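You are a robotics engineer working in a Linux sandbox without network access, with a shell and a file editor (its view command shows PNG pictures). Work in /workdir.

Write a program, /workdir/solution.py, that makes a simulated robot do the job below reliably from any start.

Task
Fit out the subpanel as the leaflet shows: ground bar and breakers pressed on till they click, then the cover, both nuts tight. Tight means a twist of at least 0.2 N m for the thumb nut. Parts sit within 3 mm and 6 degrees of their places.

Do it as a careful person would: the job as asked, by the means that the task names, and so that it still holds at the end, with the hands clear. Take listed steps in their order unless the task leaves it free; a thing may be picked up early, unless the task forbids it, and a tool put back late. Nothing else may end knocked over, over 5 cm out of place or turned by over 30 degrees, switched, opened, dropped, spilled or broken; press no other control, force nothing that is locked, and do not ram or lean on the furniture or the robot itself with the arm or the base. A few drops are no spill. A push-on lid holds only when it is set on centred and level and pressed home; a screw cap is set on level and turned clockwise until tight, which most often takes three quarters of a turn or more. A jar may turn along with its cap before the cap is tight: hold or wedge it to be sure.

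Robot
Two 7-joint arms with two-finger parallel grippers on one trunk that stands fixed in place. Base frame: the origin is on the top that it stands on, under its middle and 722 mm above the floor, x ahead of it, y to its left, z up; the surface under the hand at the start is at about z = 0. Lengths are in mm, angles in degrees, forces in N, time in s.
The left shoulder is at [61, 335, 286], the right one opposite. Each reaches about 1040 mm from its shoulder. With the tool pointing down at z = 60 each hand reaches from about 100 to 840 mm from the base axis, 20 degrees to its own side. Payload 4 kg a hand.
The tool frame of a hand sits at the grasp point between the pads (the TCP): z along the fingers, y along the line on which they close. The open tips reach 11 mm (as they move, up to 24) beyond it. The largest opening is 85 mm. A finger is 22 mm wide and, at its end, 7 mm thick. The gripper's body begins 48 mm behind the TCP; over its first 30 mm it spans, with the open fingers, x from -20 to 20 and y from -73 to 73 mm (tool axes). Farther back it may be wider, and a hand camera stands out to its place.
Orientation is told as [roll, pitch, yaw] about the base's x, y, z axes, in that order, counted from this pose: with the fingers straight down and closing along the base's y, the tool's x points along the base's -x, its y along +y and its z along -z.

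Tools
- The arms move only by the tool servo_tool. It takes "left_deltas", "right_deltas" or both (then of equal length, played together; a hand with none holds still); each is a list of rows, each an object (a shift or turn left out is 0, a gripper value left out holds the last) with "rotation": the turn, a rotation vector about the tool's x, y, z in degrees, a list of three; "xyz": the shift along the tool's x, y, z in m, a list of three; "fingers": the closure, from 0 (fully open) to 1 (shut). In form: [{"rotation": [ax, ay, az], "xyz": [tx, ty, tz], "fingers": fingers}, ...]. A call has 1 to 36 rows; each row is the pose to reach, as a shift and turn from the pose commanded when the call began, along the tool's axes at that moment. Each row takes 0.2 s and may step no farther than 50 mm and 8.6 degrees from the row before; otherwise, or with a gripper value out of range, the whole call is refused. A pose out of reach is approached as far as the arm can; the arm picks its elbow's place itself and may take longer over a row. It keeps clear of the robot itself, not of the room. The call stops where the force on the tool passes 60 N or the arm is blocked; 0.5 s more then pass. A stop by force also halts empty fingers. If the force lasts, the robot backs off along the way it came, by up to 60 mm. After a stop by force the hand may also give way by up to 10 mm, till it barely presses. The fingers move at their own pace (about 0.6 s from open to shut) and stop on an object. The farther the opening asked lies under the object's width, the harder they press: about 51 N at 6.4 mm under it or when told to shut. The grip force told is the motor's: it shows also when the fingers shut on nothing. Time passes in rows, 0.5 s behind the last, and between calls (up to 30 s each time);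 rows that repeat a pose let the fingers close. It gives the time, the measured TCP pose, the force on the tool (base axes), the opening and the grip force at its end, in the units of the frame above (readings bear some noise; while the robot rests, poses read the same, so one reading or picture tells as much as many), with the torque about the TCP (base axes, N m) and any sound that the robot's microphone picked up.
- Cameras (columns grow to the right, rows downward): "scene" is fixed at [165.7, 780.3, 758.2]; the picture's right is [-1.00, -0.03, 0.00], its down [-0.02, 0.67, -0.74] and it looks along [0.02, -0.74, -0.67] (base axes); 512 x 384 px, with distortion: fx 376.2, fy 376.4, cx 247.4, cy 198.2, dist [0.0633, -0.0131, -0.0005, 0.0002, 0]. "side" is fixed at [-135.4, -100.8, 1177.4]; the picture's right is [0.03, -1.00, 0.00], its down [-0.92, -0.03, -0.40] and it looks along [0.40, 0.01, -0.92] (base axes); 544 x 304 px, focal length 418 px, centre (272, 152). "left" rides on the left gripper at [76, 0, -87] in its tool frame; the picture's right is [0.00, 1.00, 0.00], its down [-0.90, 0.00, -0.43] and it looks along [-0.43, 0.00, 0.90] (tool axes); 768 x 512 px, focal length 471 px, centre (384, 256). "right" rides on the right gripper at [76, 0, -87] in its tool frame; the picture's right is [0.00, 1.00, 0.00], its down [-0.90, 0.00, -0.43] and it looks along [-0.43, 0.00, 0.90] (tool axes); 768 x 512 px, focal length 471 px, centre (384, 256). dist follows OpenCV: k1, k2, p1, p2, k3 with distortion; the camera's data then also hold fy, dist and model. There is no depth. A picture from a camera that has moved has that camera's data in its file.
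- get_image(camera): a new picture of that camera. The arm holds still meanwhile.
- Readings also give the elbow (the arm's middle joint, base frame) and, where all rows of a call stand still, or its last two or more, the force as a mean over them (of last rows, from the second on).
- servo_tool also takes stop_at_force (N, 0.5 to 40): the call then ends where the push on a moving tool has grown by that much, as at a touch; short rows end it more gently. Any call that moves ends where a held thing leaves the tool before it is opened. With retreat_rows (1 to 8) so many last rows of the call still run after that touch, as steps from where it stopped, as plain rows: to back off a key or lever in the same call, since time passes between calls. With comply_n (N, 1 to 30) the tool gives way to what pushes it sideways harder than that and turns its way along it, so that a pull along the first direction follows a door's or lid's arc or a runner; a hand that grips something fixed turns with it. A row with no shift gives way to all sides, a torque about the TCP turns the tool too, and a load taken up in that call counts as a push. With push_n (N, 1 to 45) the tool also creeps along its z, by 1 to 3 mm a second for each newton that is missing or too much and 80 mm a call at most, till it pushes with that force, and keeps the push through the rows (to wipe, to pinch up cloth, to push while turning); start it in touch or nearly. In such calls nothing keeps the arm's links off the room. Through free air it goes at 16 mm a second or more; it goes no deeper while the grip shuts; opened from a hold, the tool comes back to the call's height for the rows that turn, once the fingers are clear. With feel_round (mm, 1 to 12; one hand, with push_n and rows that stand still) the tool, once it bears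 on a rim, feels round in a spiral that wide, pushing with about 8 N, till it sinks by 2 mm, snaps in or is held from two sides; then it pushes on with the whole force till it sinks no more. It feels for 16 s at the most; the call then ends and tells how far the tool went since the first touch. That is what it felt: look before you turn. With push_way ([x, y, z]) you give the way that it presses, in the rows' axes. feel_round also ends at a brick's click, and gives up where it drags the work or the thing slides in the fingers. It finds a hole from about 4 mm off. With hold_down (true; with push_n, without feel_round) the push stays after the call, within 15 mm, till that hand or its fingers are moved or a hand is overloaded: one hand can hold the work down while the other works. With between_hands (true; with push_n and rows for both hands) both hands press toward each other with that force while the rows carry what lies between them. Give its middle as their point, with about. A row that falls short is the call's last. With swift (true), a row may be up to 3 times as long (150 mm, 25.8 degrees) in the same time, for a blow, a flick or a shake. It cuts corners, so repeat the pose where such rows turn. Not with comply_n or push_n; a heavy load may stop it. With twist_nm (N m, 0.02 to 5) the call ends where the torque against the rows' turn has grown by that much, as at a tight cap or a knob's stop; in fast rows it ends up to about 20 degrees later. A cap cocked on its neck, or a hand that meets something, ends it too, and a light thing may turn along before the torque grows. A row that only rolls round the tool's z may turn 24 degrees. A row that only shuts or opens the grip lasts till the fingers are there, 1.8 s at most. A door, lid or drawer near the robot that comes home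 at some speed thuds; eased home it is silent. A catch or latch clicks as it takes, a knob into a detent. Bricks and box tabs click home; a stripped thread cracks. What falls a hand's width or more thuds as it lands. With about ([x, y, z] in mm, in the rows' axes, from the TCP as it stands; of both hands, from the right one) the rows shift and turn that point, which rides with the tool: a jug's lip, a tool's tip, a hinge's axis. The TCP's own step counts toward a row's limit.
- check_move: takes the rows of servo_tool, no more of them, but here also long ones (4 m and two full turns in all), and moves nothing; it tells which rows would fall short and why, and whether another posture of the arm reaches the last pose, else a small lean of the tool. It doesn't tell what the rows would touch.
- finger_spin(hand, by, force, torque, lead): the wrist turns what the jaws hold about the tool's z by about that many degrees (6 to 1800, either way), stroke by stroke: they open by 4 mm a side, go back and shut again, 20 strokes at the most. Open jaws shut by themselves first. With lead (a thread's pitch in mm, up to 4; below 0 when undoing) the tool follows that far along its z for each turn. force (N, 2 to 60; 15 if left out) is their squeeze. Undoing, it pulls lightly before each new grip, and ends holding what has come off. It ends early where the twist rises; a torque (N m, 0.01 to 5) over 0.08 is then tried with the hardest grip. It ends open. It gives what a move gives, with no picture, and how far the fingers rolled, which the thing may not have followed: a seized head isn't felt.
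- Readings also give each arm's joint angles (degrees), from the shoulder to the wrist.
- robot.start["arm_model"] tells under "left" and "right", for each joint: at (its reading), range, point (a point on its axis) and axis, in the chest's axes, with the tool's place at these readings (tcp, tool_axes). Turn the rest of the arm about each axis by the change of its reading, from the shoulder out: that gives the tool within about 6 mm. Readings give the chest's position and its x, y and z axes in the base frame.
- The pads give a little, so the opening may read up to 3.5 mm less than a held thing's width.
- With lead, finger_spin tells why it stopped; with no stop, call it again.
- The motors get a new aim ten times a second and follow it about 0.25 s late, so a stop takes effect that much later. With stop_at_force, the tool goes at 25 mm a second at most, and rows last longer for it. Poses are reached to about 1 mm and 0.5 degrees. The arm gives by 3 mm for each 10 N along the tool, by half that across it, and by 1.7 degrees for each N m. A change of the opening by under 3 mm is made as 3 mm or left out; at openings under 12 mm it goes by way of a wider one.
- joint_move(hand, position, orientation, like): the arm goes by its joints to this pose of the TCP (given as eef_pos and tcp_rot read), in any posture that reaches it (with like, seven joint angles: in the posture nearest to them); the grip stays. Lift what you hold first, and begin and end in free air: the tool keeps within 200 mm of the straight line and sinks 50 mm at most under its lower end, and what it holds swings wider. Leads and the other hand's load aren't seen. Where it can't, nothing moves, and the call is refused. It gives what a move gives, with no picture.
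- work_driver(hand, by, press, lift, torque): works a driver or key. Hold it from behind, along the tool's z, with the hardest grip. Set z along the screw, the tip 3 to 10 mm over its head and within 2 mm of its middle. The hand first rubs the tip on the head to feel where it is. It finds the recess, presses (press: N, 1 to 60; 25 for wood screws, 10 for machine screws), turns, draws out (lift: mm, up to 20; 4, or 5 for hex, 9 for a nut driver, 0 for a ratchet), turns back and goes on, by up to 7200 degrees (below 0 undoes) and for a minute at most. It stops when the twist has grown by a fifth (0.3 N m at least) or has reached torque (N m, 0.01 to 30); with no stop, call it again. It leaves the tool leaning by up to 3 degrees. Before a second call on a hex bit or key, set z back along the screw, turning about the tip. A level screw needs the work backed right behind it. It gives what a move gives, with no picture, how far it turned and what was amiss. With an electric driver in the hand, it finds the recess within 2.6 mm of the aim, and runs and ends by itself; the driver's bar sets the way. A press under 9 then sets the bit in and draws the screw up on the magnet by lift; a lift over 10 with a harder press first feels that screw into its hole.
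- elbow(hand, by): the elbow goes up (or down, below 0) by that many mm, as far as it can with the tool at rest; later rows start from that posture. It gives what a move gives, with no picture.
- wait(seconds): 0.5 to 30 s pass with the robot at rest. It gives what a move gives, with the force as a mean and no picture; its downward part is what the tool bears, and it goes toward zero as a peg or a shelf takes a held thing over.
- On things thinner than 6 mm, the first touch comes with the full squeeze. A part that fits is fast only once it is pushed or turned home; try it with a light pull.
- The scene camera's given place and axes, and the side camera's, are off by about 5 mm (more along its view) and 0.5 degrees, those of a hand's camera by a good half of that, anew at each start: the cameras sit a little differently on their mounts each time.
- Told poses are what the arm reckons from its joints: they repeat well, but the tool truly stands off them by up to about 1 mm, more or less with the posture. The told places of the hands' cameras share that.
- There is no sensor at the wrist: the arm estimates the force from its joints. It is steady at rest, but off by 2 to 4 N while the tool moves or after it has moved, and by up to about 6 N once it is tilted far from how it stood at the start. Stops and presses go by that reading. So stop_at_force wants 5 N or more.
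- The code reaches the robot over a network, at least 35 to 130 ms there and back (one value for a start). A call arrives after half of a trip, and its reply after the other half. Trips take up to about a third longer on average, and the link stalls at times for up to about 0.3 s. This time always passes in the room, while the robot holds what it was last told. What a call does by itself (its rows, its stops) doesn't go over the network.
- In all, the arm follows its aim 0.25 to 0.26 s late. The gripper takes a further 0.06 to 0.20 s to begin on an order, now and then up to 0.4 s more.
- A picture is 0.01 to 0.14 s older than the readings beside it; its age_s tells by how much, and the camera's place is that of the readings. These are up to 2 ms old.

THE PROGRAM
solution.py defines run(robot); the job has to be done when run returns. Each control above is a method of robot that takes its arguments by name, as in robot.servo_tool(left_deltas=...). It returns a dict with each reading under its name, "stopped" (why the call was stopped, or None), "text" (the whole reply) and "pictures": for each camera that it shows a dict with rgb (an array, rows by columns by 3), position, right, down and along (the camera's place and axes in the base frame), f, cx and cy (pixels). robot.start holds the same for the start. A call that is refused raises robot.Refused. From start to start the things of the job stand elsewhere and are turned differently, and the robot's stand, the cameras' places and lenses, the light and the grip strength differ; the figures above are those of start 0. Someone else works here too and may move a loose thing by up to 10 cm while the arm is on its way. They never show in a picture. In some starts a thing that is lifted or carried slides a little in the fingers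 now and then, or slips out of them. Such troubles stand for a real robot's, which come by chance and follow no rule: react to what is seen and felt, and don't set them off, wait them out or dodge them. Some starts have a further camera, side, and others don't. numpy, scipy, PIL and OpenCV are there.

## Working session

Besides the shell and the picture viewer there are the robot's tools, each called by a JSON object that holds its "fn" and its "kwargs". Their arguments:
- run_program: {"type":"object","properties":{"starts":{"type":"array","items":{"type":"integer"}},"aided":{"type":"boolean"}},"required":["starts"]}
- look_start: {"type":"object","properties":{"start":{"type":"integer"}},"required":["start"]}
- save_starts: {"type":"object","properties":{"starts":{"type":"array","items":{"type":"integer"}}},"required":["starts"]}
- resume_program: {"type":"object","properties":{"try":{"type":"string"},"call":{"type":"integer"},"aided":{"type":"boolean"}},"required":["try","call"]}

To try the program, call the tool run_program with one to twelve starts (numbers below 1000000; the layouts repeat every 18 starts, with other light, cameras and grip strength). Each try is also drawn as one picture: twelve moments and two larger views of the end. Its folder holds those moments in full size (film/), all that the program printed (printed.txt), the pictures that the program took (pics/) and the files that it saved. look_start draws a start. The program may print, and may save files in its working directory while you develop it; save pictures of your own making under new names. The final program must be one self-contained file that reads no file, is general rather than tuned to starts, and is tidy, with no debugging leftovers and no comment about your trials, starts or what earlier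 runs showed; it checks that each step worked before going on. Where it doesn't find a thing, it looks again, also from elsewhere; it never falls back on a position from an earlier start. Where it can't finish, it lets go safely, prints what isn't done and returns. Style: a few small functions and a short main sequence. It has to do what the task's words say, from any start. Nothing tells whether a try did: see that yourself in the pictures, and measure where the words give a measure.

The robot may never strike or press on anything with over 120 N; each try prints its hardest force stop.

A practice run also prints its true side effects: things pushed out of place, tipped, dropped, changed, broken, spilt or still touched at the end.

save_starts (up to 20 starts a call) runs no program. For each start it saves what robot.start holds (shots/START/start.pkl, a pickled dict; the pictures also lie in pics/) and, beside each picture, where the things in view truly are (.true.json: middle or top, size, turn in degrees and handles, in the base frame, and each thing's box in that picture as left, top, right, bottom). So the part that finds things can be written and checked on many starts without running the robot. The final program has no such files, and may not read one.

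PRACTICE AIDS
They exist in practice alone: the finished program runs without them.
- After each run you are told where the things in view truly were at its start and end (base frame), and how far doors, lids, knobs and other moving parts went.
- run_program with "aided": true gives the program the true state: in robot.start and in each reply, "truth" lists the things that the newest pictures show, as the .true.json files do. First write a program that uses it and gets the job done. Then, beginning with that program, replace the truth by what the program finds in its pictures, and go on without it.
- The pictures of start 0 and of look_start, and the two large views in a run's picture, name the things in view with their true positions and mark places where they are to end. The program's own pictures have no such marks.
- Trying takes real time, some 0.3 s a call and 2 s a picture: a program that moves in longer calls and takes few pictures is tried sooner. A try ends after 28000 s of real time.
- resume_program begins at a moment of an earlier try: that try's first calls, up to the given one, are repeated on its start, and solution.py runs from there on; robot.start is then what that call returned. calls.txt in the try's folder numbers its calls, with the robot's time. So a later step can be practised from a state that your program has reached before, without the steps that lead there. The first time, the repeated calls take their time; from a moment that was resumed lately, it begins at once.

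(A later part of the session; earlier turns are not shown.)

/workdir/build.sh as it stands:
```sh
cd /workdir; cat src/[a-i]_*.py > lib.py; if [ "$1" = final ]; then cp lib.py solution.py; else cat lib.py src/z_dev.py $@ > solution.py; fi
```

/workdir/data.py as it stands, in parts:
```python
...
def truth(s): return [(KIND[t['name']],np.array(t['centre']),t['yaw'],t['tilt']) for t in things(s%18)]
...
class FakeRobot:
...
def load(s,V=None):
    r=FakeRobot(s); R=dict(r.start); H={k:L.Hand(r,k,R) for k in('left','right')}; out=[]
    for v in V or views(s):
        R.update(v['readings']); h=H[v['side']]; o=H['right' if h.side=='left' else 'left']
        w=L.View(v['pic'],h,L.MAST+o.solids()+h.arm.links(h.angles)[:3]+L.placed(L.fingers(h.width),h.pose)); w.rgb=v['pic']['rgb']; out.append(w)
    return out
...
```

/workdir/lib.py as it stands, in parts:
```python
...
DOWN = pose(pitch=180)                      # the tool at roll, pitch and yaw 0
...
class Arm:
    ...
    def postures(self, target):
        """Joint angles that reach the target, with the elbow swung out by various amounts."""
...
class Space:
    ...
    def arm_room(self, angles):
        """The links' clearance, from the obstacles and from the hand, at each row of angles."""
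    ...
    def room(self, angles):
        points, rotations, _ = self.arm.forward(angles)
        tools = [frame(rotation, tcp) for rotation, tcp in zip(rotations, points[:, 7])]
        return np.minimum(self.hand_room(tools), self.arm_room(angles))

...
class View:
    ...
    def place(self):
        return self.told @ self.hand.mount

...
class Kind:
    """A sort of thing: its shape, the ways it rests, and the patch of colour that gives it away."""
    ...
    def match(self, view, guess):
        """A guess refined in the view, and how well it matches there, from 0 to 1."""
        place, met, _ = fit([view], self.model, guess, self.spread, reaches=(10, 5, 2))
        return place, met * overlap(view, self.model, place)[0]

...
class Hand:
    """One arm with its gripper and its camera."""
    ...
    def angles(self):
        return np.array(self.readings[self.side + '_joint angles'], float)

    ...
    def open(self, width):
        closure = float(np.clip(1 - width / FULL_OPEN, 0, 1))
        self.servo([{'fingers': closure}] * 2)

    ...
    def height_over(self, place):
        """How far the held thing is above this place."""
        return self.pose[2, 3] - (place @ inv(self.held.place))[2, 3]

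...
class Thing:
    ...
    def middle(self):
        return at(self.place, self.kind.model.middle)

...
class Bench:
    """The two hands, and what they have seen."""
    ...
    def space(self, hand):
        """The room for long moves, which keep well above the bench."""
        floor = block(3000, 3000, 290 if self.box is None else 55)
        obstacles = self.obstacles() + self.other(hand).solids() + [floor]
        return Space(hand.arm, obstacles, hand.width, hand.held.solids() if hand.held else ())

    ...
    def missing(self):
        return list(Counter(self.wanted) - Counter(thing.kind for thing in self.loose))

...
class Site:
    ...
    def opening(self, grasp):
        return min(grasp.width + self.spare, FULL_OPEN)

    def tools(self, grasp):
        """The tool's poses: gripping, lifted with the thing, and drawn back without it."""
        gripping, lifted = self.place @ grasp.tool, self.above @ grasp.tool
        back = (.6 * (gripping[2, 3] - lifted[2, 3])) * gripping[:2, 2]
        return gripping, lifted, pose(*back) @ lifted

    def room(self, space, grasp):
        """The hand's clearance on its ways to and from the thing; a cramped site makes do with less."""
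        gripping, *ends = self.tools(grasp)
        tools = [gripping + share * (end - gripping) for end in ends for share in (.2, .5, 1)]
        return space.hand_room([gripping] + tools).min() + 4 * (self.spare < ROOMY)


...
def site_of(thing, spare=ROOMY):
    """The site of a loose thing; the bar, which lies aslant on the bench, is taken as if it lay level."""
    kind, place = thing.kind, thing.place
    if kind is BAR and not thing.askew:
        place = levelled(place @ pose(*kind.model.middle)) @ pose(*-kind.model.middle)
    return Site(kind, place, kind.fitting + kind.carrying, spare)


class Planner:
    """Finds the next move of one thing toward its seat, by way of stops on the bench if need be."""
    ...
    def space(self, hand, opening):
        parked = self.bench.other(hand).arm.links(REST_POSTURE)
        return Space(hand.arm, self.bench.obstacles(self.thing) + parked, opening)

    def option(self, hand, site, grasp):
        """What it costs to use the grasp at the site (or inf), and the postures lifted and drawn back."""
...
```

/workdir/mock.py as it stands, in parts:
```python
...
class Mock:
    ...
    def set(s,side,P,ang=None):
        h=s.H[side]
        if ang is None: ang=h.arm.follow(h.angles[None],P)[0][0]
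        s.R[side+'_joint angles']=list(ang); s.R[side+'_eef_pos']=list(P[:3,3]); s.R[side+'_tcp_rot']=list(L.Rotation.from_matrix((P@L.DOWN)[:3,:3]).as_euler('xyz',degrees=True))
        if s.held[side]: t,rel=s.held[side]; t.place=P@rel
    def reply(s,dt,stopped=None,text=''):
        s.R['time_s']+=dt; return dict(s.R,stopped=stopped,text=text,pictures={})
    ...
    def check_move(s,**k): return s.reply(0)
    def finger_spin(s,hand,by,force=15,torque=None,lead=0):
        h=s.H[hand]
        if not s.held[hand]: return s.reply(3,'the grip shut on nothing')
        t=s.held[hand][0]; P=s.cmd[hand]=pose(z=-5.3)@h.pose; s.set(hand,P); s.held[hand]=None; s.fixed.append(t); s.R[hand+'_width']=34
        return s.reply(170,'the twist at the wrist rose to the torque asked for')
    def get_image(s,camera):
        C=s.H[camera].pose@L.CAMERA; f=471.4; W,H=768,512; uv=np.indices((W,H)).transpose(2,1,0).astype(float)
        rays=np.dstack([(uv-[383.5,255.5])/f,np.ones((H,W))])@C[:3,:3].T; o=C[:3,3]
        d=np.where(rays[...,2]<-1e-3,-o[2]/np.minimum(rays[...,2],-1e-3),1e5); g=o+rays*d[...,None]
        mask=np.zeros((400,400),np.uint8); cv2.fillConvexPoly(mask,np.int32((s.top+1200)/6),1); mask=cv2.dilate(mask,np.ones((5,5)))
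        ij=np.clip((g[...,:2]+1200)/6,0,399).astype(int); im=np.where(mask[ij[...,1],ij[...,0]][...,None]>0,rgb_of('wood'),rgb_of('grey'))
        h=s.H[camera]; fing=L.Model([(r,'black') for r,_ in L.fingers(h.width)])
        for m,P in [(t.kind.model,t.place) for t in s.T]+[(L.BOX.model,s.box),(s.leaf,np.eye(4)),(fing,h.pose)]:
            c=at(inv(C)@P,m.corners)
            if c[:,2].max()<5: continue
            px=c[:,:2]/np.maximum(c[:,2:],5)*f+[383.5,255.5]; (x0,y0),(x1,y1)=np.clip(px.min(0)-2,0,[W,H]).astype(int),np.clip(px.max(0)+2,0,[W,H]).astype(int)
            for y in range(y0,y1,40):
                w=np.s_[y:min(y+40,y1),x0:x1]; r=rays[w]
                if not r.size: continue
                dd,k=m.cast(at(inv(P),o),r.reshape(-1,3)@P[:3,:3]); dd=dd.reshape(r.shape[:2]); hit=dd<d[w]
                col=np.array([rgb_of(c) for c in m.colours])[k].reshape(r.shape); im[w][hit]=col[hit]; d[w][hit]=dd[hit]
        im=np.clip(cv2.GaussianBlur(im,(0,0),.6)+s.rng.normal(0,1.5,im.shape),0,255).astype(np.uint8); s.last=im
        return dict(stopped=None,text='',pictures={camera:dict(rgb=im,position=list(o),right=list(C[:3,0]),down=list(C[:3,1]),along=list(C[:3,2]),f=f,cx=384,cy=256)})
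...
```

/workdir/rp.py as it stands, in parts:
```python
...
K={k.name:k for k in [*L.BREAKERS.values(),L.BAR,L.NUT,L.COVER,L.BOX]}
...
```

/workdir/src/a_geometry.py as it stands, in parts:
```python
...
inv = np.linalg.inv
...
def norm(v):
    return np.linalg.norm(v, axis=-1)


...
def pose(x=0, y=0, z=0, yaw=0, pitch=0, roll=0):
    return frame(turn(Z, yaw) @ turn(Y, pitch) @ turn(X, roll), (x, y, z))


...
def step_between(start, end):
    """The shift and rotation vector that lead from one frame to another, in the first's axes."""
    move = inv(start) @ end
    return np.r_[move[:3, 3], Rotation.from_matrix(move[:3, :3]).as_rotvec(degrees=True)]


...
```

```bash
cd /workdir && cat > src/z_dev.py <<'EOF'


# ================================================================ DEV HOOKS
import warnings as _w; _w.simplefilter('ignore')
import os as _os, pickle as _pk, time as _tm, traceback as _tb, builtins as _bi
_L = open('log.txt', 'w'); _S = dict(n=0, call=0, t=0, cpu=_tm.process_time())
np.set_printoptions(suppress=True, linewidth=200)
def log(*a):
    _bi.print(f"{_S['t']:6.0f} c{_S['call']}", *[np.round(x, 2).tolist() if isinstance(x, (np.ndarray, float, np.floating)) else x for x in a], file=_L, flush=True)
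def print(*a):
    log('PRINT', *a)
    if 'Setback:' not in a[0]: _bi.print(*a, _S['t'])
    else:
        _S['sb'] = _S.get('sb', 0) + 1
        if _S['sb'] >= MAX_SETBACKS: raise _Abort('setbacks')
class _Abort(Exception): pass
MAX_SETBACKS, MAX_TIME = 14, 3600
try: START = int(_os.getcwd().split('start')[-1].split('_')[0])
except ValueError: START = 0
def _six(P): return np.r_[P[:3, 3], Rotation.from_matrix(P[:3, :3]).as_euler('xyz', degrees=True)].round(1)
_call = Hand.call
def call(self, control, **k):
    if _os.path.exists('/workdir/STOP') or _os.path.exists('STOP'): raise _Abort('stop file')
    try: r = _call(self, control, **k)
    except Setback as e:
        log('   REFUSED', self.side, str(e)[:200], self.angles.round(), np.round(k.get('like', [])), 'w', self.width); _S['call'] += 1; raise
    _S['t'] = self.readings['time_s']; _S['call'] += 1
    if _S['t'] > MAX_TIME: raise _Abort('time')
    if control != 'get_image':
        extra = [l for l in r['text'].split('\n') if 'heard' in l or 'reach' in l or 'roll' in l]
        if 'feel_round' in k or control == 'finger_spin':
            extra = [l for l in r['text'].split('\n') if not re.match(r'(left|right|chest|time)[_ ]', l)]
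        log('   ', control[:5], self.side[0], _six(self.pose @ DOWN), 'F', self.force, 'w', self.width,
            {a: b for a, b in k.items() if a in ('stop_at_force', 'feel_round', 'by')} or '', (r['stopped'] or '')[:170], str(extra)[:600] if extra else '')
    return r
Hand.call = call
_picture = Bench.picture
def picture(self, hand):
    v = _picture(self, hand); _S['n'] += 1
    _pk.dump(dict(side=hand.side, readings={k: x for k, x in hand.readings.items() if k not in ('pictures', 'truth', 'arm_model')}, mount=hand.mount, box=self.box, hbox=hand.box,
                  held=hand.held and (hand.held.kind.name, hand.held.place), leaflet=self.leaflet, loose=[(t.kind.name, t.place, t.score) for t in self.loose],
                  fixed=[(t.kind.name, t.place) for t in self.fixed], top=self.top, walls=self.walls, rest=self.rest), open(f"st{_S['n']:03d}.pkl", 'wb'))
    log('  pic', _S['n'], hand.side); return v
Bench.picture = picture
_recognise = Bench.recognise
def recognise(self, view):
    old = {t: t.place for t in self.loose}; r = _recognise(self, view)
    log('  seen', *[f'{t.kind.name[:4]} {t.score:.2f} d{norm(step_between(old[t], t.place)[:3]):.1f};' for t in r if t in old],
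        *[f'NEW {t.kind.name[:4]} {t.score:.2f} {t.middle.round()};' for t in self.loose if t not in old], *[f'GONE {t.kind.name[:4]} {t.middle.round()};' for t in old if t not in self.loose])
    return r
Bench.recognise = recognise
_askew = Kind.find_askew
def find_askew(self, views, point):
    r = _askew(self, views, point); log('  ASKEW', self.name[:4], len(views), point.round(), _six(r[0]), r[1]); return r
Kind.find_askew = find_askew
_inspect = Bench.inspect
def inspect(self, point, sides):
    if self.missing(): log('INSPECT', point.round(), sides, [k.name[:4] for k in self.missing()])
    _inspect(self, point, sides)
Bench.inspect = inspect
_fit = fit
def fit(*a, **k):
    r = _fit(*a, **k); _S['met'] = max(r[1], _S.get('met', 0)); return r
_calibrate = Bench.calibrate
def calibrate(self, hand):
    _S['met'] = 0; r = _calibrate(self, hand); log('CALIB', hand.side, _six(hand.box), 'mount', step_between(np.eye(4), hand.mount), _S['met'], len(r)); return r
Bench.calibrate = calibrate
_held = look_at_held
def look_at_held(bench, hand):
    old, name = hand.held.place, hand.held.kind.name[:4]; _S['met'] = 0
    try: _held(bench, hand)
    finally: log('  HELD', name, 'met', _S['met'], 'moved', step_between(np.eye(4), hand.held.place @ inv(old)).round(1))
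_choose = choose
def choose(bench, kind, seats):
    t = _tm.process_time(); P, m = r = _choose(bench, kind, seats); c, h, g, a, b = m
    ln = lambda S: int(np.degrees(np.arccos(min(1, -(S.place @ g.tool)[2, 2]))) + .5)
    log('PLAN', P.kind.name, h.side, f'w{g.width:.0f} sp{a.spare} lean {ln(a)}/{ln(b)} cost {c:.0f}', _six(a.place), '->', 'SEAT' if b.seat else '', _six(b.place), f'cpu {_tm.process_time() - t:.0f}'); return r
_lower = lower
def lower(hand, place, *a):
    _lower(hand, place, *a); log('  LOWER', hand.held.kind.name[:4], 'gap', hand.height_over(place), 'off', step_between(place, hand.pose @ hand.held.place).round(1))
_run = run
def run(robot):
    try: _run(robot)
    except _Abort as e: log('ABORT', str(e)); _bi.print('abort', e)
    except Exception: log(_tb.format_exc()); _bi.print(_tb.format_exc()[-600:])
    log('END cpu', _tm.process_time() - _S['cpu'])
EOF
cat > e.py <<'EOF'
s=open('mock.py').read()
a=s.index("    def finger_spin"); b=s.index("    def get_image")
s=s[:a]+'''    def finger_spin(s,hand,by,force=15,torque=None,lead=0):
        h=s.H[hand]
        if s.held[hand]: t=s.held[hand][0]; s.held[hand]=None; s.fixed.append(t); s.left=2120
        d=min(by,s.left); s.left-=d; P=s.cmd[hand]=pose(z=-d/400)@h.pose; s.set(hand,P); s.R[hand+'_width']=39
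        if d: s.fixed[-1].place=pose(z=-d/400)@s.fixed[-1].place
        return s.reply(d/12+3,None if s.left else 'the twist at the wrist rose to the torque asked for',f'fingers rolled: {d}.0')
'''+s[b:]
open('mock.py','w').write(s)
EOF
python3 e.py
cat > t8.py <<'EOF'
import os; os.environ['OMP_NUM_THREADS']=os.environ['OPENBLAS_NUM_THREADS']='1'
from rp import *
from data import FakeRobot
import sys,time
def rest(P): i=np.abs(P[2,:3]).argmax(); return '+-'[int(P[2,i]<0)]+'xyz'[i]
def bench(s):
    b=L.Bench(FakeRobot(s),[k for k,_,_ in L.STEPS]); b.box,b.leaflet,b.top,b.walls,b.rest,loose=pickle.load(open(f'sv/sv{s}.pkl','rb'))
    b.fixed=[L.Thing(L.BOX,b.box)]; b.loose=[L.Thing(K[n],P) for n,P in loose]
    for h in b.hands: h.readings[h.side+'_joint angles']=L.REST_POSTURE
    return b
if __name__=='__main__':
  for s in map(int,sys.argv[1:]):
    b=bench(s); t0=time.time(); out=[]; n=0
    for kind,seats,_ in L.STEPS:
        line=kind.name[:4]+':'
        for _ in range(6):
            t=time.time()
            try: P,(c,h,g,site,end)=L.choose(b,kind,seats)
            except L.Setback as e: line+=f' FAIL {e}'; break
            ln=lambda S:int(np.degrees(np.arccos(min(1,-(S.place@g.tool)[2,2])))+.5)
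            line+=f' {"" if P.kind is kind else "OTHER"}{"" if site.spare==L.ROOMY else "CRAMP"}{h.side[0]}{g.width:.0f}{rest(site.place)}{ln(site)}/{ln(end)}'+(f'[{time.time()-t:.0f}s]' if time.time()-t>5 else ''); n+=1
            if end.seat: b.loose.remove(P.thing); b.fixed.append(L.Thing(kind,end.place)); break
            P.thing.place=end.place
        out.append(line)
    print(s,f'{time.time()-t0:.0f}s {n} moves',' | '.join(out),flush=True)
EOF
sh build.sh; (python3 t8.py 0 1 2 3 4 5 6 7 8 > /tmp/a.txt 2>&1 &  python3 t8.py 9 10 11 12 13 14 15 16 17 > /tmp/b.txt 2>&1; wait); cat /tmp/a.txt /tmp/b.txt
```

```text
0 56s 23 moves grou: l32+y30/60[14s] l12-x45/45 l12+z0/0 | 40 A: l72+x45/45 l42+z0/0 | 20 A: r72+x45/45[11s] l72+x30/60 l42+z0/0 | 20 A: r48+x15/15[8s] l72+x30/60 l42+z0/0 | 20 A: l48+x15/15 l72+x30/60 l42+z0/0 | 15 A: l72+x45/45 l42+z0/0 | 15 A: l72+x30/60 l42+z0/0 | 15 A: l72+x45/45 l42+z0/0 | cove: r12+z0/0 | thum: r26+z0/0 | thum: l26+z0/0
1 82s 25 moves grou: l32+y45/45[12s] l12-x30/60 l12+z0/0 | 40 A: r72+x30/60 l42+z0/0 | 20 A: l72+x30/60 l42+z0/0 | 20 A: r72+x0/0 l72+x45/45 r42+z0/0 | 20 A: l48+x0/0[30s] r72+x30/60 r42+z0/0 | 15 A: l72+x30/60 l42+z0/0 | 15 A: r72+x45/45 l42+z0/0 | 15 A: CRAMPl48+x0/0 l72+x45/45 l42+z0/0 | cove: r12+z3/0 | thum: l26+z15/15[6s] l26+z0/0 | thum: l26+z30/30 l26+z0/0
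2 45s 23 moves grou: r32+y30/60[18s] l12+x45/45 r12+z0/0 | 40 A: l72+x30/60 r42+z0/0 | 20 A: l72+x30/60 r42+z0/0 | 20 A: l72+x45/45 l42+z0/0 | 20 A: l48+x0/0 l72+x45/45 l42+z0/0 | 15 A: l72+x30/60 l42+z0/0 | 15 A: r48+x0/0 l72+x45/45 l42+z0/0 | 15 A: r72+x15/15 l72+x45/45 l42+z0/0 | cove: r12+z3/0 | thum: r26+z0/0 | thum: l26+z0/0
3 39s 23 moves grou: r32+y30/60[14s] l12+x45/45 l12+z0/0 | 40 A: l72+x0/0 r72+x45/45 l42+z0/0 | 20 A: l72+x45/45 l42+z0/0 | 20 A: r72+x45/45 l42+z0/0 | 20 A: r48+x0/0[6s] r72+x30/60 l42+z0/0 | 15 A: l72+x30/60 l42+z0/0 | 15 A: r72+x30/60 l42+z8/8 | 15 A: r48+x0/0 l72+x45/45 r42+z0/0 | cove: r12+z4/0 | thum: l26+z0/0 | thum: r26+z0/0
4 41s 24 moves grou: l32+y30/60[17s] l12+x45/45 l12+z0/0 | 40 A: l72+x45/45 l42+z0/0 | 20 A: r72+x30/60 l42+z0/0 | 20 A: l72+x30/60 l42+z0/0 | 20 A: r48+x15/15 l72+x30/60 l42+z0/0 | 15 A: l72+x15/15 l72+x45/45 l42+z0/0 | 15 A: l48+x15/15 l72+x30/60 l42+z0/0 | 15 A: l48+x15/15 l72+x45/45 l42+z0/0 | cove: r12+z2/0 | thum: l26+z0/0 | thum: r26+z0/0
5 59s 23 moves grou: l32+y45/45[9s] l12+x30/60 l12+z0/0 | 40 A: r72+x30/60 l42+z0/0 | 20 A: l72+x30/60 l42+z0/0 | 20 A: l72+x45/45 l42+z0/0 | 20 A: l48+x15/15[28s] l72+x30/60 l42+z0/0 | 15 A: r72+x30/60 l42+z0/0 | 15 A: l48+x15/15 l72+x30/60 l42+z0/0 | 15 A: l72+x0/0 l72+x30/60 l42+z0/0 | cove: r12+z2/0 | thum: r26+z0/0 | thum: r26+z0/0
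6 54s 24 moves grou: l32+y30/60[15s] l12+x60/30 l12+z0/0 | 40 A: l72+x0/0 l72+x45/45 l42+z0/0 | 20 A: l72+x30/60 l42+z0/0 | 20 A: l72+x45/45 l42+z0/0 | 20 A: l72+x30/60 l42+z0/0 | 15 A: l72+x30/60 l42+z0/0 | 15 A: l48+x30/30[15s] l72+x45/45 l42+z0/0 | 15 A: l72+x0/0 l72+x45/45 l42+z0/0 | cove: l12+z3/0 | thum: r26+z0/0 | thum: r26+z10/10 r26+z0/0
7 81s 21 moves grou: r32+y30/60[21s] l12-x45/45 l12+z0/0 | 40 A: l72+x45/45 l42+z0/0 | 20 A: l72+x45/45 l42+z0/0 | 20 A: l48+x15/15 l72+x30/60 l42+z0/0 | 20 A: OTHERl26+z10/10 FAIL no 20 A breaker can be reached | 15 A: l72+x45/45 l42+z0/0 | 15 A: l72+x30/60 l42+z0/0 | 15 A: l72+x0/0[32s] l72+x30/60 l42+z0/0 | cove: l12+z0/0 | thum: l26+z0/0 | thum: l26+z0/0
8 76s 26 moves grou: r32+y45/45 l12-x45/45 l12+z0/0 | 40 A: r72+x45/45 r42+z0/0 | 20 A: r72+x30/60 l42+z0/0 | 20 A: r72+x45/45 r42+z0/0 | 20 A: l48+x0/0 r72+x45/45 l42+z0/0 | 15 A: l72+x0/0[41s] r72+x45/45 l42+z0/0 | 15 A: r48+x15/15 r72+x45/45 r42+z0/0 | 15 A: r72+x0/0 l72+x45/45 r42+z0/0 | cove: r12+z39/40 l12+z0/0 | thum: l26+z0/0 | thum: r26+z30/30 l26+z5/5
9 124s 25 moves grou: l32+y0/0[20s] l32+y45/45[23s] l12+x30/60 l12+z0/0 | 40 A: l72+x45/45 l42+z0/0 | 20 A: l72+x45/45 l42+z0/0 | 20 A: l72+x45/45 l42+z0/0 | 20 A: l72+x15/15 l72+x45/45 l42+z0/0 | 15 A: l72+x0/0[30s] l72+x45/45 l42+z0/0 | 15 A: l48+x15/15[30s] r72+x45/45 r42+z0/0 | 15 A: r72+x0/0 r72+x45/45 l42+z0/0 | cove: r12+z8/0 | thum: r26+z0/0 | thum: r26+z0/0
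10 48s 25 moves grou: r32+y45/45[18s] l12+x45/45 r12+z0/0 | 40 A: r72+x45/45 l42+z0/0 | 20 A: l72+x30/60 r42+z0/0 | 20 A: r72+x0/0 l72+x45/45 l42+z0/0 | 20 A: l72+x15/15 r72+x45/45 l42+z0/0 | 15 A: l72+x45/45 l42+z0/0 | 15 A: l72+x15/15 l72+x60/30 r42+z0/0 | 15 A: r72+x15/15 l72+x45/45 r42+z0/0 | cove: r12+z4/0 | thum: l26+z0/0 | thum: l26+z5/5 r26+z0/0
11 23s 20 moves grou: r32+y45/45[7s] l12-x45/45 r12+z0/0 | 40 A: r72+x30/60 l42+z0/0 | 20 A: l72+x30/60 l42+z0/0 | 20 A: l72+x45/45 l42+z0/0 | 20 A: r72+x30/60 l42+z0/0 | 15 A: r72+x30/60 l42+z0/0 | 15 A: l72+x45/45 l42+z8/8 | 15 A: l72+x30/60 l42+z8/8 | cove: r12+z4/0 | thum: l26+z0/0 | thum: r26+z0/0
12 25s 19 moves grou: l32+y45/45 l12-x30/60 l12+z0/0 | 40 A: r72+x30/60 l42+z0/0 | 20 A: l42+z0/0 | 20 A: l72+x30/60 l42+z0/0 | 20 A: l48+x15/15 l72+x30/60 l42+z0/0 | 15 A: l72+x45/45 l42+z0/0 | 15 A: l72+x0/0 l72+x30/60 l42+z0/0 | 15 A: FAIL no 15 A breaker can be reached | cove: r12+z4/0 | thum: r26+z0/0 | thum: l26+z0/0
13 71s 24 moves grou: l32+y30/60[16s] l12-x30/60 l12+z0/0 | 40 A: l48+x0/0 l72+x45/45 l42+z0/0 | 20 A: r42+z0/0 | 20 A: l72+x0/0 l72+x45/45 l42+z0/0 | 20 A: r48+x15/15 l72+x30/60 l42+z0/0 | 15 A: r72+x30/60 l42+z0/0 | 15 A: r72+x30/60 l42+z0/0 | 15 A: r72+x0/0[25s] l72+x30/60 l42+z0/0 | cove: r12+z0/0 | thum: r26+z0/0 | thum: l26+z10/10 l26+z0/0
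14 26s 24 moves grou: r32+y45/45 l12+x60/30 l12+z0/0 | 40 A: r72+x45/45 r42+z0/0 | 20 A: r72+x45/45 l42+z0/0 | 20 A: l72+x45/45 r42+z0/0 | 20 A: l48+x0/0 l72+x30/60 r42+z0/0 | 15 A: r72+x30/60 r42+z0/0 | 15 A: l48+x15/15 r72+x45/45 r42+z0/0 | 15 A: r72+x0/0 r72+x30/60 r42+z8/8 | cove: r59+z30/30 r12+z0/0 | thum: r26+z0/0 | thum: r26+z10/10
15 42s 24 moves grou: l32+y30/60[8s] r12-x45/45 r12+z0/0 | 40 A: l72+x30/60 r42+z0/0 | 20 A: l72+x30/60 r42+z0/0 | 20 A: r48+x0/0[9s] r72+x30/60 r42+z0/0 | 20 A: l48+x15/15 l72+x45/45 r42+z0/0 | 15 A: l72+x30/60 r42+z0/0 | 15 A: l72+x30/60 l42+z0/0 | 15 A: l72+x30/60 l42+z0/0 | cove: l12+z0/0 | thum: l26+z30/30 l26+z0/0 | thum: l26+z10/10 l26+z0/0
16 35s 19 moves grou: FAIL no ground bar can be reached | 40 A: l72+x45/45 l42+z0/0 | 20 A: l72+x45/45 r42+z0/0 | 20 A: l48+x0/0[6s] l72+x45/45 l42+z0/0 | 20 A: r48+x15/15 l72+x45/45 r42+z0/0 | 15 A: r72+x30/60 r42+z0/0 | 15 A: l72+x45/45 l42+z0/0 | 15 A: l72+x30/60 r42+z0/0 | cove: r12+z4/0 | thum: r26+z0/0 | thum: l26+z0/0
17 25s 25 moves grou: l32+y45/45 r12+x45/45 l12+z0/0 | 40 A: l48+x0/0 l72+x30/60 l42+z0/0 | 20 A: r72+x30/60 r42+z0/0 | 20 A: l72+x30/60 l42+z0/0 | 20 A: r48+x0/0 r72+x30/60 r42+z0/0 | 15 A: r72+x45/45 r42+z0/0 | 15 A: r48+x0/0 l72+x45/45 r42+z0/0 | 15 A: r72+x15/15 r72+x45/45 r42+z8/8 | cove: r59+z40/40 l12+z0/0 | thum: r26+z0/0 | thum: r26+z10/10
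```

```bash
cd /workdir && cat > t22.py <<'EOF'
from t8 import *
s=int(sys.argv[1]); word=sys.argv[2]
b=bench(s)
print('box',six(b.box))
for t in b.loose: print(t.kind.name,t.middle.round(),six(t.place),rest(t.place))
for t in b.loose:
    if not t.kind.name.startswith(word): continue
    P=L.Planner(b,t,[]); 
    for spare in (16,8):
        site=L.site_of(t,spare); print(t.middle.round(),spare)
        for h in b.hands:
            out=[]
            for g in site.grasps:
                sp=P.space(h,site.opening(g)); tools=site.tools(g); po=h.arm.postures(tools[0])
                ln=int(np.degrees(np.arccos(min(1,-(site.place@g.tool)[2,2])))+.5)
                out.append(f'w{g.width:.0f}l{ln}:p{len(po)}r{site.room(sp,g):.0f}'+(f'a{sp.arm_room(po).max():.0f}' if len(po) else '')+('*' if P.option(h,site,g)[0]<np.inf else ''))
            print('  ',h.side,' '.join(o for o in out if 'p0' not in o))
EOF
python3 t22.py 16 grou; python3 t22.py 12 15 | cut -c1-900
```

```text
box [302.1 -31.1   0.    0.    0.  -90. ]
20 A breaker [436. 158.  12.] [ 422.   123.5   12.  -112.3  -90.     0. ] +x
20 A breaker [142. 218.  12.] [162.4 187.2  12.  -56.3 -90.    0. ] +x
15 A breaker [482. 463.  12.] [446.5 473.7  12.  162.4 -90.    0. ] +x
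15 A breaker [447. 230.  12.] [482.2 219.8  12.  -15.5 -90.    0. ] +x
15 A breaker [365. 359.  12.] [ 332.9  340.4   12.  -149.   -90.     0. ] +x
thumb nut [366. 474.   9.] [366.4 474.2  -0.    0.    0.  -11.2] +z
thumb nut [355. 255.   9.] [355.2 254.5  -0.    0.    0.  -11.4] +z
40 A breaker [545. 364.  25.] [544.9 400.6  24.7  90.7 -90.    0. ] +x
ground bar [194. 428.   8.] [ 209.9  423.2    9.3   96.    -0.  -106.5] +y
20 A breaker [461. -33.  12.] [454.1   3.4  12.  101.6 -90.    0. ] +x
cover [ 343. -420.   21.] [ 342.7 -419.2    9.    -0.1    3.7  -37.9] +z
[194. 428.   8.] 16
   left w32l30:p4r2a8 w32l30:p5r2a8 w32l45:p4r1a-61 w32l45:p5r-27a-61 w32l60:p4r-35a-116 w32l60:p5r-53a-116
   right w32l60:p3r-38a1 w32l60:p2r-38a1 w32l45:p5r-37a-9 w32l45:p5r-37a-9 w32l30:p5r-28a-14 w32l30:p5r-28a-14 w32l15:p2r-12a-6 w32l15:p5r2a-6
[194. 428.   8.] 8
   left w32l30:p4r5a8 w32l30:p5r5a8 w32l45:p4r5a-61 w32l45:p5r-23a-61 w32l60:p4r-31a-116 w32l60:p5r-49a-116
   right w32l60:p3r-34a1 w32l60:p2r-34a1 w32l45:p5r-33a-9 w32l45:p5r-33a-9 w32l30:p5r-24a-14 w32l30:p5r-24a-14 w32l15:p2r-8a-6 w32l15:p5r5a-6
box [297.4 -78.3   0.    0.    0.  -90. ]
ground bar [516. 296.   8.] [ 526.8  284.7    9.3   96.     0.  -136. ] +y
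40 A breaker [348. 331.  25.] [383.8 338.3  24.7  11.6 -90.    0. ] +x
20 A breaker [321. 152.  12.] [341.7 120.9  12.  -56.5 -90.    0. ] +x
thumb nut [219. 259.   9.] [219.1 258.8  -0.    0.    0.    0.1] +z
thumb nut [344. 419.   9.] [343.8 419.3  -0.    0.    0.   -4. ] +z
15 A breaker [168. 356.  12.] [131.4 357.4  12.  178.1 -90.    0. ] +x
20 A breaker [ 164. -126.   37.] [ 164.3 -126.3    0.     0.     0.    -0.7] +z
20 A breaker [147. 172.  12.] [111.4 183.8  12.  162.1 -90.    0. ] +x
15 A breaker [467.  81.  12.] [492.8  54.2  12.  -45.7 -90.    0. ] +x
cover [ 280. -513.   17.] [ 280.2 -511.8    5.1    3.3    2.3  -28.1] +z
15 A breaker [263.  85.  12.] [259.1  48.2  12.2 -96.  -90.    0. ] +x
[168. 356.  12.] 16
   left w72l60:p5r-36a12 w72l60:p4r-3a12 w72l45:p5r-8a54 w72l45:p4r4a54* w72l30:p3r5a85* w72l30:p2r-4a60 w48l60:p5r-67a-143 w48l60:p4r-51a-143 w48l45:p5r-43a-89 w48l45:p4r-16a-89 w48l30:p1r-5a-146 w48l30:p1r5a-146 w48l45:p3r-16a34 w48l45:p4r-19a34 w48l60:p4r-16a4 w48l60:p5r-33a4
   right w72l15:p5r-0a36 w72l15:p5r-40a36 w72l0:p5r-23a-18 w72l0:p5r-51a-18 w72l15:p5r-57a-76 w72l15:p5r-59a-76 w72l30:p5r-58a-83 w72l30:p5r-59a-83 w72l45:p5r-60a-55 w72l45:p5r-60a-55 w48l0:p5r-43a-24 w48l0:p3r-43a-24 w48l15:p5r-44a-3 w48l15:p4r-44a-3 w48l30:p4r-37a28 w48l30:p4r-37a28 w48l45:p4r-22a34 w48l45:p5r-22a34 w48l60:p2r-16a4 w48l60:p2r-33a4
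[168. 356.  12.] 8
   left w72l60:p5r-32a12 w72l60:p4r1a12* w72l45:p5r-4a54 w72l45:p4r7a54* w72l30:p3r7a85* w72l30:p2r-0a60 w48l60:p5r-63a-143 w48l60:p4r-47a-143 w48l45:p5r-39a-89 w48l45:p4r-12a-89 w48l30:p1r-1a-146 w48l30:p1r7a-146 w48l45:p3r-12a34 w48l45:p4r-15a34 w48l60:p4r-12a4 w48l60:p5r-29a4
   right w72l15:p5r4a36* w72l15:p5r-36a36 w72l0:p5r-19a-18 w72l0:p5r-47a-18 w72l15:p5r-53a-76 w72l15:p5r-55a-76 w72l30:p5r-54a-83 w72l30:p5r-55a-83 w72l45:p5r-56a-55 w72l45:p5r-56a-55 w48l0:p5r-39a-24 w48l0:p3r-39a-24 w48l15:p5r-40a-3 w48l15:p4r-40a-3 w48l30:p4r-33a28 w48l30:p4r-33a28 w48l45:p4r-17a34 w48l45:p5r-17a34 w48l60:p2r-12a4 w48l60:p2r-29a4
[467.  81.  12.] 16
   left w72l60:p1r-36a32 w72l60:p1r-13a32 w72l45:p4r-11a47 w72l45:p3r-11a47 w72l30:p5r-10a53 w72l30:p4r-10a53 w72l15:p4r-1a83 w72l15:p4r-1a83 w72l0:p4r5a91* w72l0:p5r5a91* w72l15:p3r5a87* w72l15:p5r5a87* w72l30:p3r5a54* w72l30:p5r-2a54 w48l60:p5r-33a8 w48l60:p5r-13a8 w48l45:p5r-11a42 w48l45:p5r-12a42 w48l30:p5r-9a59 w48l30:p5r-9a59 w48l15:p5r-5a81 w48l15:p5r-5a81 w48l0:p5r2a96* w48l0:p5r2a96* w48l0:p5r4a97* w48l0:p5r4a97* w48l15:p5r9a81* w48l15:p5r9a81* w48l30:p5r5a40* w48l30:p5r5a40* w48l45:p5r-10a43 w48l45:p5r-10a43 w48l60:p4r-18a42 w48l60:p4r-33a42
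   right w72l60:p5r-36a32 w72l60:p5r-13a32 w72l45:p5r-11a47 w72l45:p5r-11a47 w72l30:p5r-10a53 w72l30:p5r-10a53 w72l15:p5r-1a83 w72l15:p5r-1a83 w72l0:p5r5a91* w72l0:p5r5a91* w72l15:p5r5a87* w72l15:p5r5a87* w72l30:p5r5a54* w72l30:p5r-2a54 w72l45:p5r4a-1 w72l45:p5r-34a-1 w72l60:p5r-29a-69 w72l60:p5r-66a-69 w48l45:p4r-11a42 w48l45:p4r-12a42 w48l30:p4r-9a59 w48l30:p4r-9a59 w48l15:p4r-5a81 w48l15:p5r-5a81 w48l0:p4r2a96* w48l0:p5r2a96* w48l0:p4r4a97* w48l0:p5r4a97* w48l15:p2r9a81 w48l15:p5r9a81
[467.  81.  12.] 8
   left w72l60:p1r-32a32 w72l60:p1r-9a32 w72l45:p4r-7a47 w72l45:p3r-7a47 w72l30:p5r-6a53 w72l30:p4r-6a53 w72l15:p4r3a83* w72l15:p4r3a83* w72l0:p4r8a91* w72l0:p5r8a91* w72l15:p3r7a87* w72l15:p5r7a87* w72l30:p3r7a54* w72l30:p5r2a54* w48l60:p5r-29a8 w48l60:p5r-9a8 w48l45:p5r-7a42 w48l45:p5r-8a42 w48l30:p5r-5a59 w48l30:p5r-5a59 w48l15:p5r-2a81 w48l15:p5r-2a81 w48l0:p5r6a96* w48l0:p5r6a96* w48l0:p5r6a97* w48l0:p5r6a97* w48l15:p5r11a81* w48l15:p5r11a81* w48l30:p5r7a40* w48l30:p5r7a40* w48l45:p5r-6a43 w48l45:p5r-6a43 w48l60:p4r-14a42 w48l60:p4r-29a42
   right w72l60:p5r-32a32 w72l60:p5r-9a32 w72l45:p5r-7a47 w72l45:p5r-7a47 w72l30:p5r-6a53 w72l30:p5r-6a53 w72l15:p5r3a83* w72l15:p5r3a83* w72l0:p5r8a91* w72l0:p5r8a91* w72l15:p5r7a87* w72l15:p5r7a87* w72l30:p5r7a54* w72l30:p5r2a54* w72l45:p5r7a-1 w72l45:p5r-30a-1 w72l60:p5r-25a-69 w72l60:p5r-62a-69 w48l45:p4r-7a42 w48l45:p4r-8a42 w48l30:p4r-5a59 w48l30:p4r-5a59 w48l15:p4r-2a81 w48l15:p5r-2a81 w48l0:p4r6a96* w48l0:p5r6a96* w48l0:p4r6a97* w48l0:p5r6a97* w48l15:p2r11a81 w48l15:p5r11a81
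[263.  85.  12.] 16
   left w72l60:p4r-35a13 w72l60:p4r-7a13 w72l15:p4r-10a71 w72l15:p4r-10a71 w72l0:p4r-11a75 w72l0:p5r-11a75 w72l15:p4r-12a71 w72l15:p5r-12a71 w72l30:p4r-13a53 w72l30:p5r-13a53 w72l45:p4r-13a30 w72l45:p5r-15a30 w72l60:p3r-20a-4 w72l60:p5r-35a-4 w48l60:p4r-33a-1 w48l60:p4r-8a-1 w48l15:p3r-8a39 w48l15:p3r-8a39 w48l0:p4r-7a81 w48l0:p5r-7a81 w48l0:p4r-10a81 w48l0:p5r-10a81 w48l15:p4r-7a81 w48l15:p5r-7a81 w48l30:p4r-10a59 w48l30:p5r-10a59 w48l45:p4r-12a42 w48l45:p5r-12a42 w48l60:p3r-13a20 w48l60:p4r-33a20
   right w72l45:p5r-7a54 w72l45:p2r-7a54 w72l30:p5r-8a67 w72l30:p3r-8a67 w72l15:p5r-10a71 w72l15:p4r-10a71 w72l0:p5r-11a75 w72l0:p4r-11a75 w72l15:p4r-12a71 w72l15:p4r-12a71 w72l30:p3r-13a53 w72l30:p4r-13a53 w72l45:p1r-13a30 w72l45:p2r-15a30 w48l60:p5r-33a-1 w48l60:p3r-8a-1 w48l45:p5r-8a2 w48l45:p4r-8a3 w48l30:p5r-8a13 w48l30:p5r-8a13 w48l15:p5r-8a39 w48l15:p5r-8a39 w48l0:p5r-7a81 w48l0:p5r-7a81 w48l0:p5r-10a81 w48l0:p5r-10a81 w48l15:p4r-7a81 w48l15:p5r-7a81 w48l30:p4r-10a59 w48l30:p5r-10a59 w48l45:p4r-12a42 w48l45:p5r-12a42 w48l60:p4r-13a20 w48l60:p4r-33a20
[263.  85.  12.] 8
   left w72l60:p4r-31a13 w72l60:p4r-2a13 w72l15:p4r-6a71 w72l15:p4r-6a71 w72l0:p4r-10a75 w72l0:p5r-10a75 w72l15:p4r-10a71 w72l15:p5r-10a71 w72l30:p4r-10a53 w72l30:p5r-10a53 w72l45:p4r-10a30 w72l45:p5r-11a30 w72l60:p3r-16a-4 w72l60:p5r-31a-4 w48l60:p4r-29a-1 w48l60:p4r-4a-1 w48l15:p3r-4a39 w48l15:p3r-4a39 w48l0:p4r-3a81 w48l0:p5r-3a81 w48l0:p4r-3a81 w48l0:p5r-3a81 w48l15:p4r-4a81 w48l15:p5r-4a81 w48l30:p4r-4a59 w48l30:p5r-4a59 w48l45:p4r-8a42 w48l45:p5r-8a42 w48l60:p3r-9a20 w48l60:p4r-29a20
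   right w72l45:p5r-3a54 w72l45:p2r-3a54 w72l30:p5r-5a67 w72l30:p3r-5a67 w72l15:p5r-6a71 w72l15:p4r-6a71 w72l0:p5r-10a75 w72l0:p4r-10a75 w72l15:p4r-10a71 w72l15:p4r-10a71 w72l30:p3r-10a53 w72l30:p4r-10a53 w72l45:p1r-10a30 w72l45:p2r-11a30 w48l60:p5r-29a-1 w48l60:p3r-4a-1 w48l45:p5r-4a2 w48l45:p4r-4a3 w48l30:p5r-4a13 w48l30:p5r-4a13 w48l15:p5r-4a39 w48l15:p5r-4a39 w48l0:p5r-3a81 w48l0:p5r-3a81 w48l0:p5r-3a81 w48l0:p5r-3a81 w48l15:p4r-4a81 w48l15:p5r-4a81 w48l30:p4r-4a59 w48l30:p5r-4a59 w48l45:p4r-8a42 w48l45:p5r-8a42 w48l60:p4r-9a20 w48l60:p4r-29a20<sys>:0: UserWarning: Gimbal lock detected. Setting third angle to zero since it is not possible to uniquely determine all angles.
<sys>:0: UserWarning: Gimbal lock detected. Setting third angle to zero since it is not possible to uniquely determine all angles.
```

```bash
cd /workdir && cat truth.py | head -20; python3 -c "
from truth import *
for s in (12,7,16):
    print(s)
    for t in truth(s): print('  ',t)
" | cut -c1-200; ls shots/12/pics; ls runs | tail -30
```

```text
import json,glob
def things(s):
    out=[]
    for f in sorted(glob.glob(f'/workdir/shots/{s}/pics/*.true.json')):
        for t in json.load(open(f))['things']:
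            if not any(o['name']==t['name'] and o['centre']==t['centre'] for o in out): out.append(t)
    return sorted(out,key=lambda t:t['name'])
if __name__=='__main__':
    import sys
    for s in sys.argv[1:]:
        print('--',s)
        for t in things(s): print(' ',t['name'],[int(x) for x in t['centre']],[int(x) for x in t['size']],'yaw',int(t['yaw']),'tilt',t['tilt'],{k:v for k,v in t.items() if k not in('name','centre','size','yaw','tilt','box','foot_top_z')} or '')
12
000_left.json
000_left.png
000_left.true.json
000_right.json
000_right.png
000_right.true.json
000_scene.json
000_scene.png
000_scene.true.json
000_side.json
000_side.png
000_side.true.json
010_start13
010_start14
010_start15
010_start16
010_start17
010_start9
011_start12
011_start3
012_start0
012_start12
012_start19
012_start22
012_start28
012_start3
012_start38
012_start41
012_start50
012_start51
012_start60
012_start8
013_start0
013_start12
013_start19
013_start28
013_start3
013_start38
013_start41
013_start50
013_start60
013_start8Traceback (most recent call last):
  File "<string>", line 5, in <module>
    for t in truth(s): print('  ',t)
             ^^^^^
NameError: name 'truth' is not defined
```

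```bash
cd /workdir && python3 truth.py 12 7 16 | cut -c1-150
```

```text
-- 12
  batten rest [285, -416, 6] [150, 234, 12] yaw -87 tilt 0 
  fifteen amp breaker [472, 81, 12] [24, 72, 74] yaw -51 tilt 90 
  fifteen amp breaker [263, 85, 37] [24, 72, 74] yaw -96 tilt 0 
  fifteen amp breaker [172, 357, 12] [24, 72, 74] yaw 175 tilt 90 
  forty amp breaker [346, 332, 25] [50, 72, 74] yaw 7 tilt 90 
  ground bar [519, 295, 8] [120, 16, 32] yaw -136 tilt 96 
  panel cover [283, -515, 22] [290, 170, 24] yaw -28 tilt 4 
  subpanel leaflet [660, -117, 133] [420, 193, 265] yaw -95 tilt 0 
  thumb nut [348, 421, 9] [27, 27, 17] yaw 133 tilt 0 
  thumb nut [227, 262, 9] [27, 27, 17] yaw 174 tilt 0 
  twenty amp breaker [150, 170, 12] [24, 72, 74] yaw 159 tilt 90 
  twenty amp breaker [169, -128, 37] [24, 72, 74] yaw -2 tilt 0 
  twenty amp breaker [324, 151, 12] [24, 72, 74] yaw -60 tilt 90 
-- 7
  fifteen amp breaker [382, 352, 12] [24, 72, 74] yaw -52 tilt 90 
  fifteen amp breaker [477, 182, 12] [24, 72, 74] yaw 96 tilt 90 
  fifteen amp breaker [501, 106, 12] [24, 72, 74] yaw 173 tilt 90 
  forty amp breaker [355, 469, 25] [50, 72, 74] yaw -168 tilt 90 
  ground bar [99, 179, 8] [120, 16, 32] yaw 126 tilt 96 
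  panel cover [265, -302, 23] [290, 170, 24] yaw 106 tilt 4 
  subpanel leaflet [677, -50, 133] [420, 193, 265] yaw -89 tilt 0 
  thumb nut [275, 538, 9] [27, 27, 17] yaw -119 tilt 0 
  thumb nut [366, 234, 9] [27, 27, 17] yaw -19 tilt 0 
  twenty amp breaker [528, 290, 12] [24, 72, 74] yaw -115 tilt 90 
  twenty amp breaker [260, 181, 37] [24, 72, 74] yaw -85 tilt 0 
  twenty amp breaker [219, 408, 12] [24, 72, 74] yaw -23 tilt 90 
-- 16
  fifteen amp breaker [477, 455, 12] [24, 72, 74] yaw 158 tilt 90 
  fifteen amp breaker [359, 352, 12] [24, 72, 74] yaw -153 tilt 90 
  fifteen amp breaker [441, 236, 12] [24, 72, 74] yaw -18 tilt 90 
  forty amp breaker [542, 356, 25] [50, 72, 74] yaw 86 tilt 90 
  ground bar [192, 433, 8] [120, 16, 32] yaw -107 tilt 96 
  panel cover [344, -420, 21] [290, 170, 24] yaw -38 tilt 4 
  subpanel leaflet [658, 32, 133] [420, 193, 265] yaw -84 tilt 0 
  thumb nut [364, 479, 9] [27, 27, 17] yaw 139 tilt 0 
  thumb nut [350, 246, 9] [27, 27, 17] yaw 112 tilt 0 
  twenty amp breaker [146, 223, 12] [24, 72, 74] yaw -60 tilt 90 
  twenty amp breaker [434, 159, 12] [24, 72, 74] yaw -116 tilt 90 
  twenty amp breaker [460, -31, 12] [24, 72, 74] yaw 98 tilt 90 
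```

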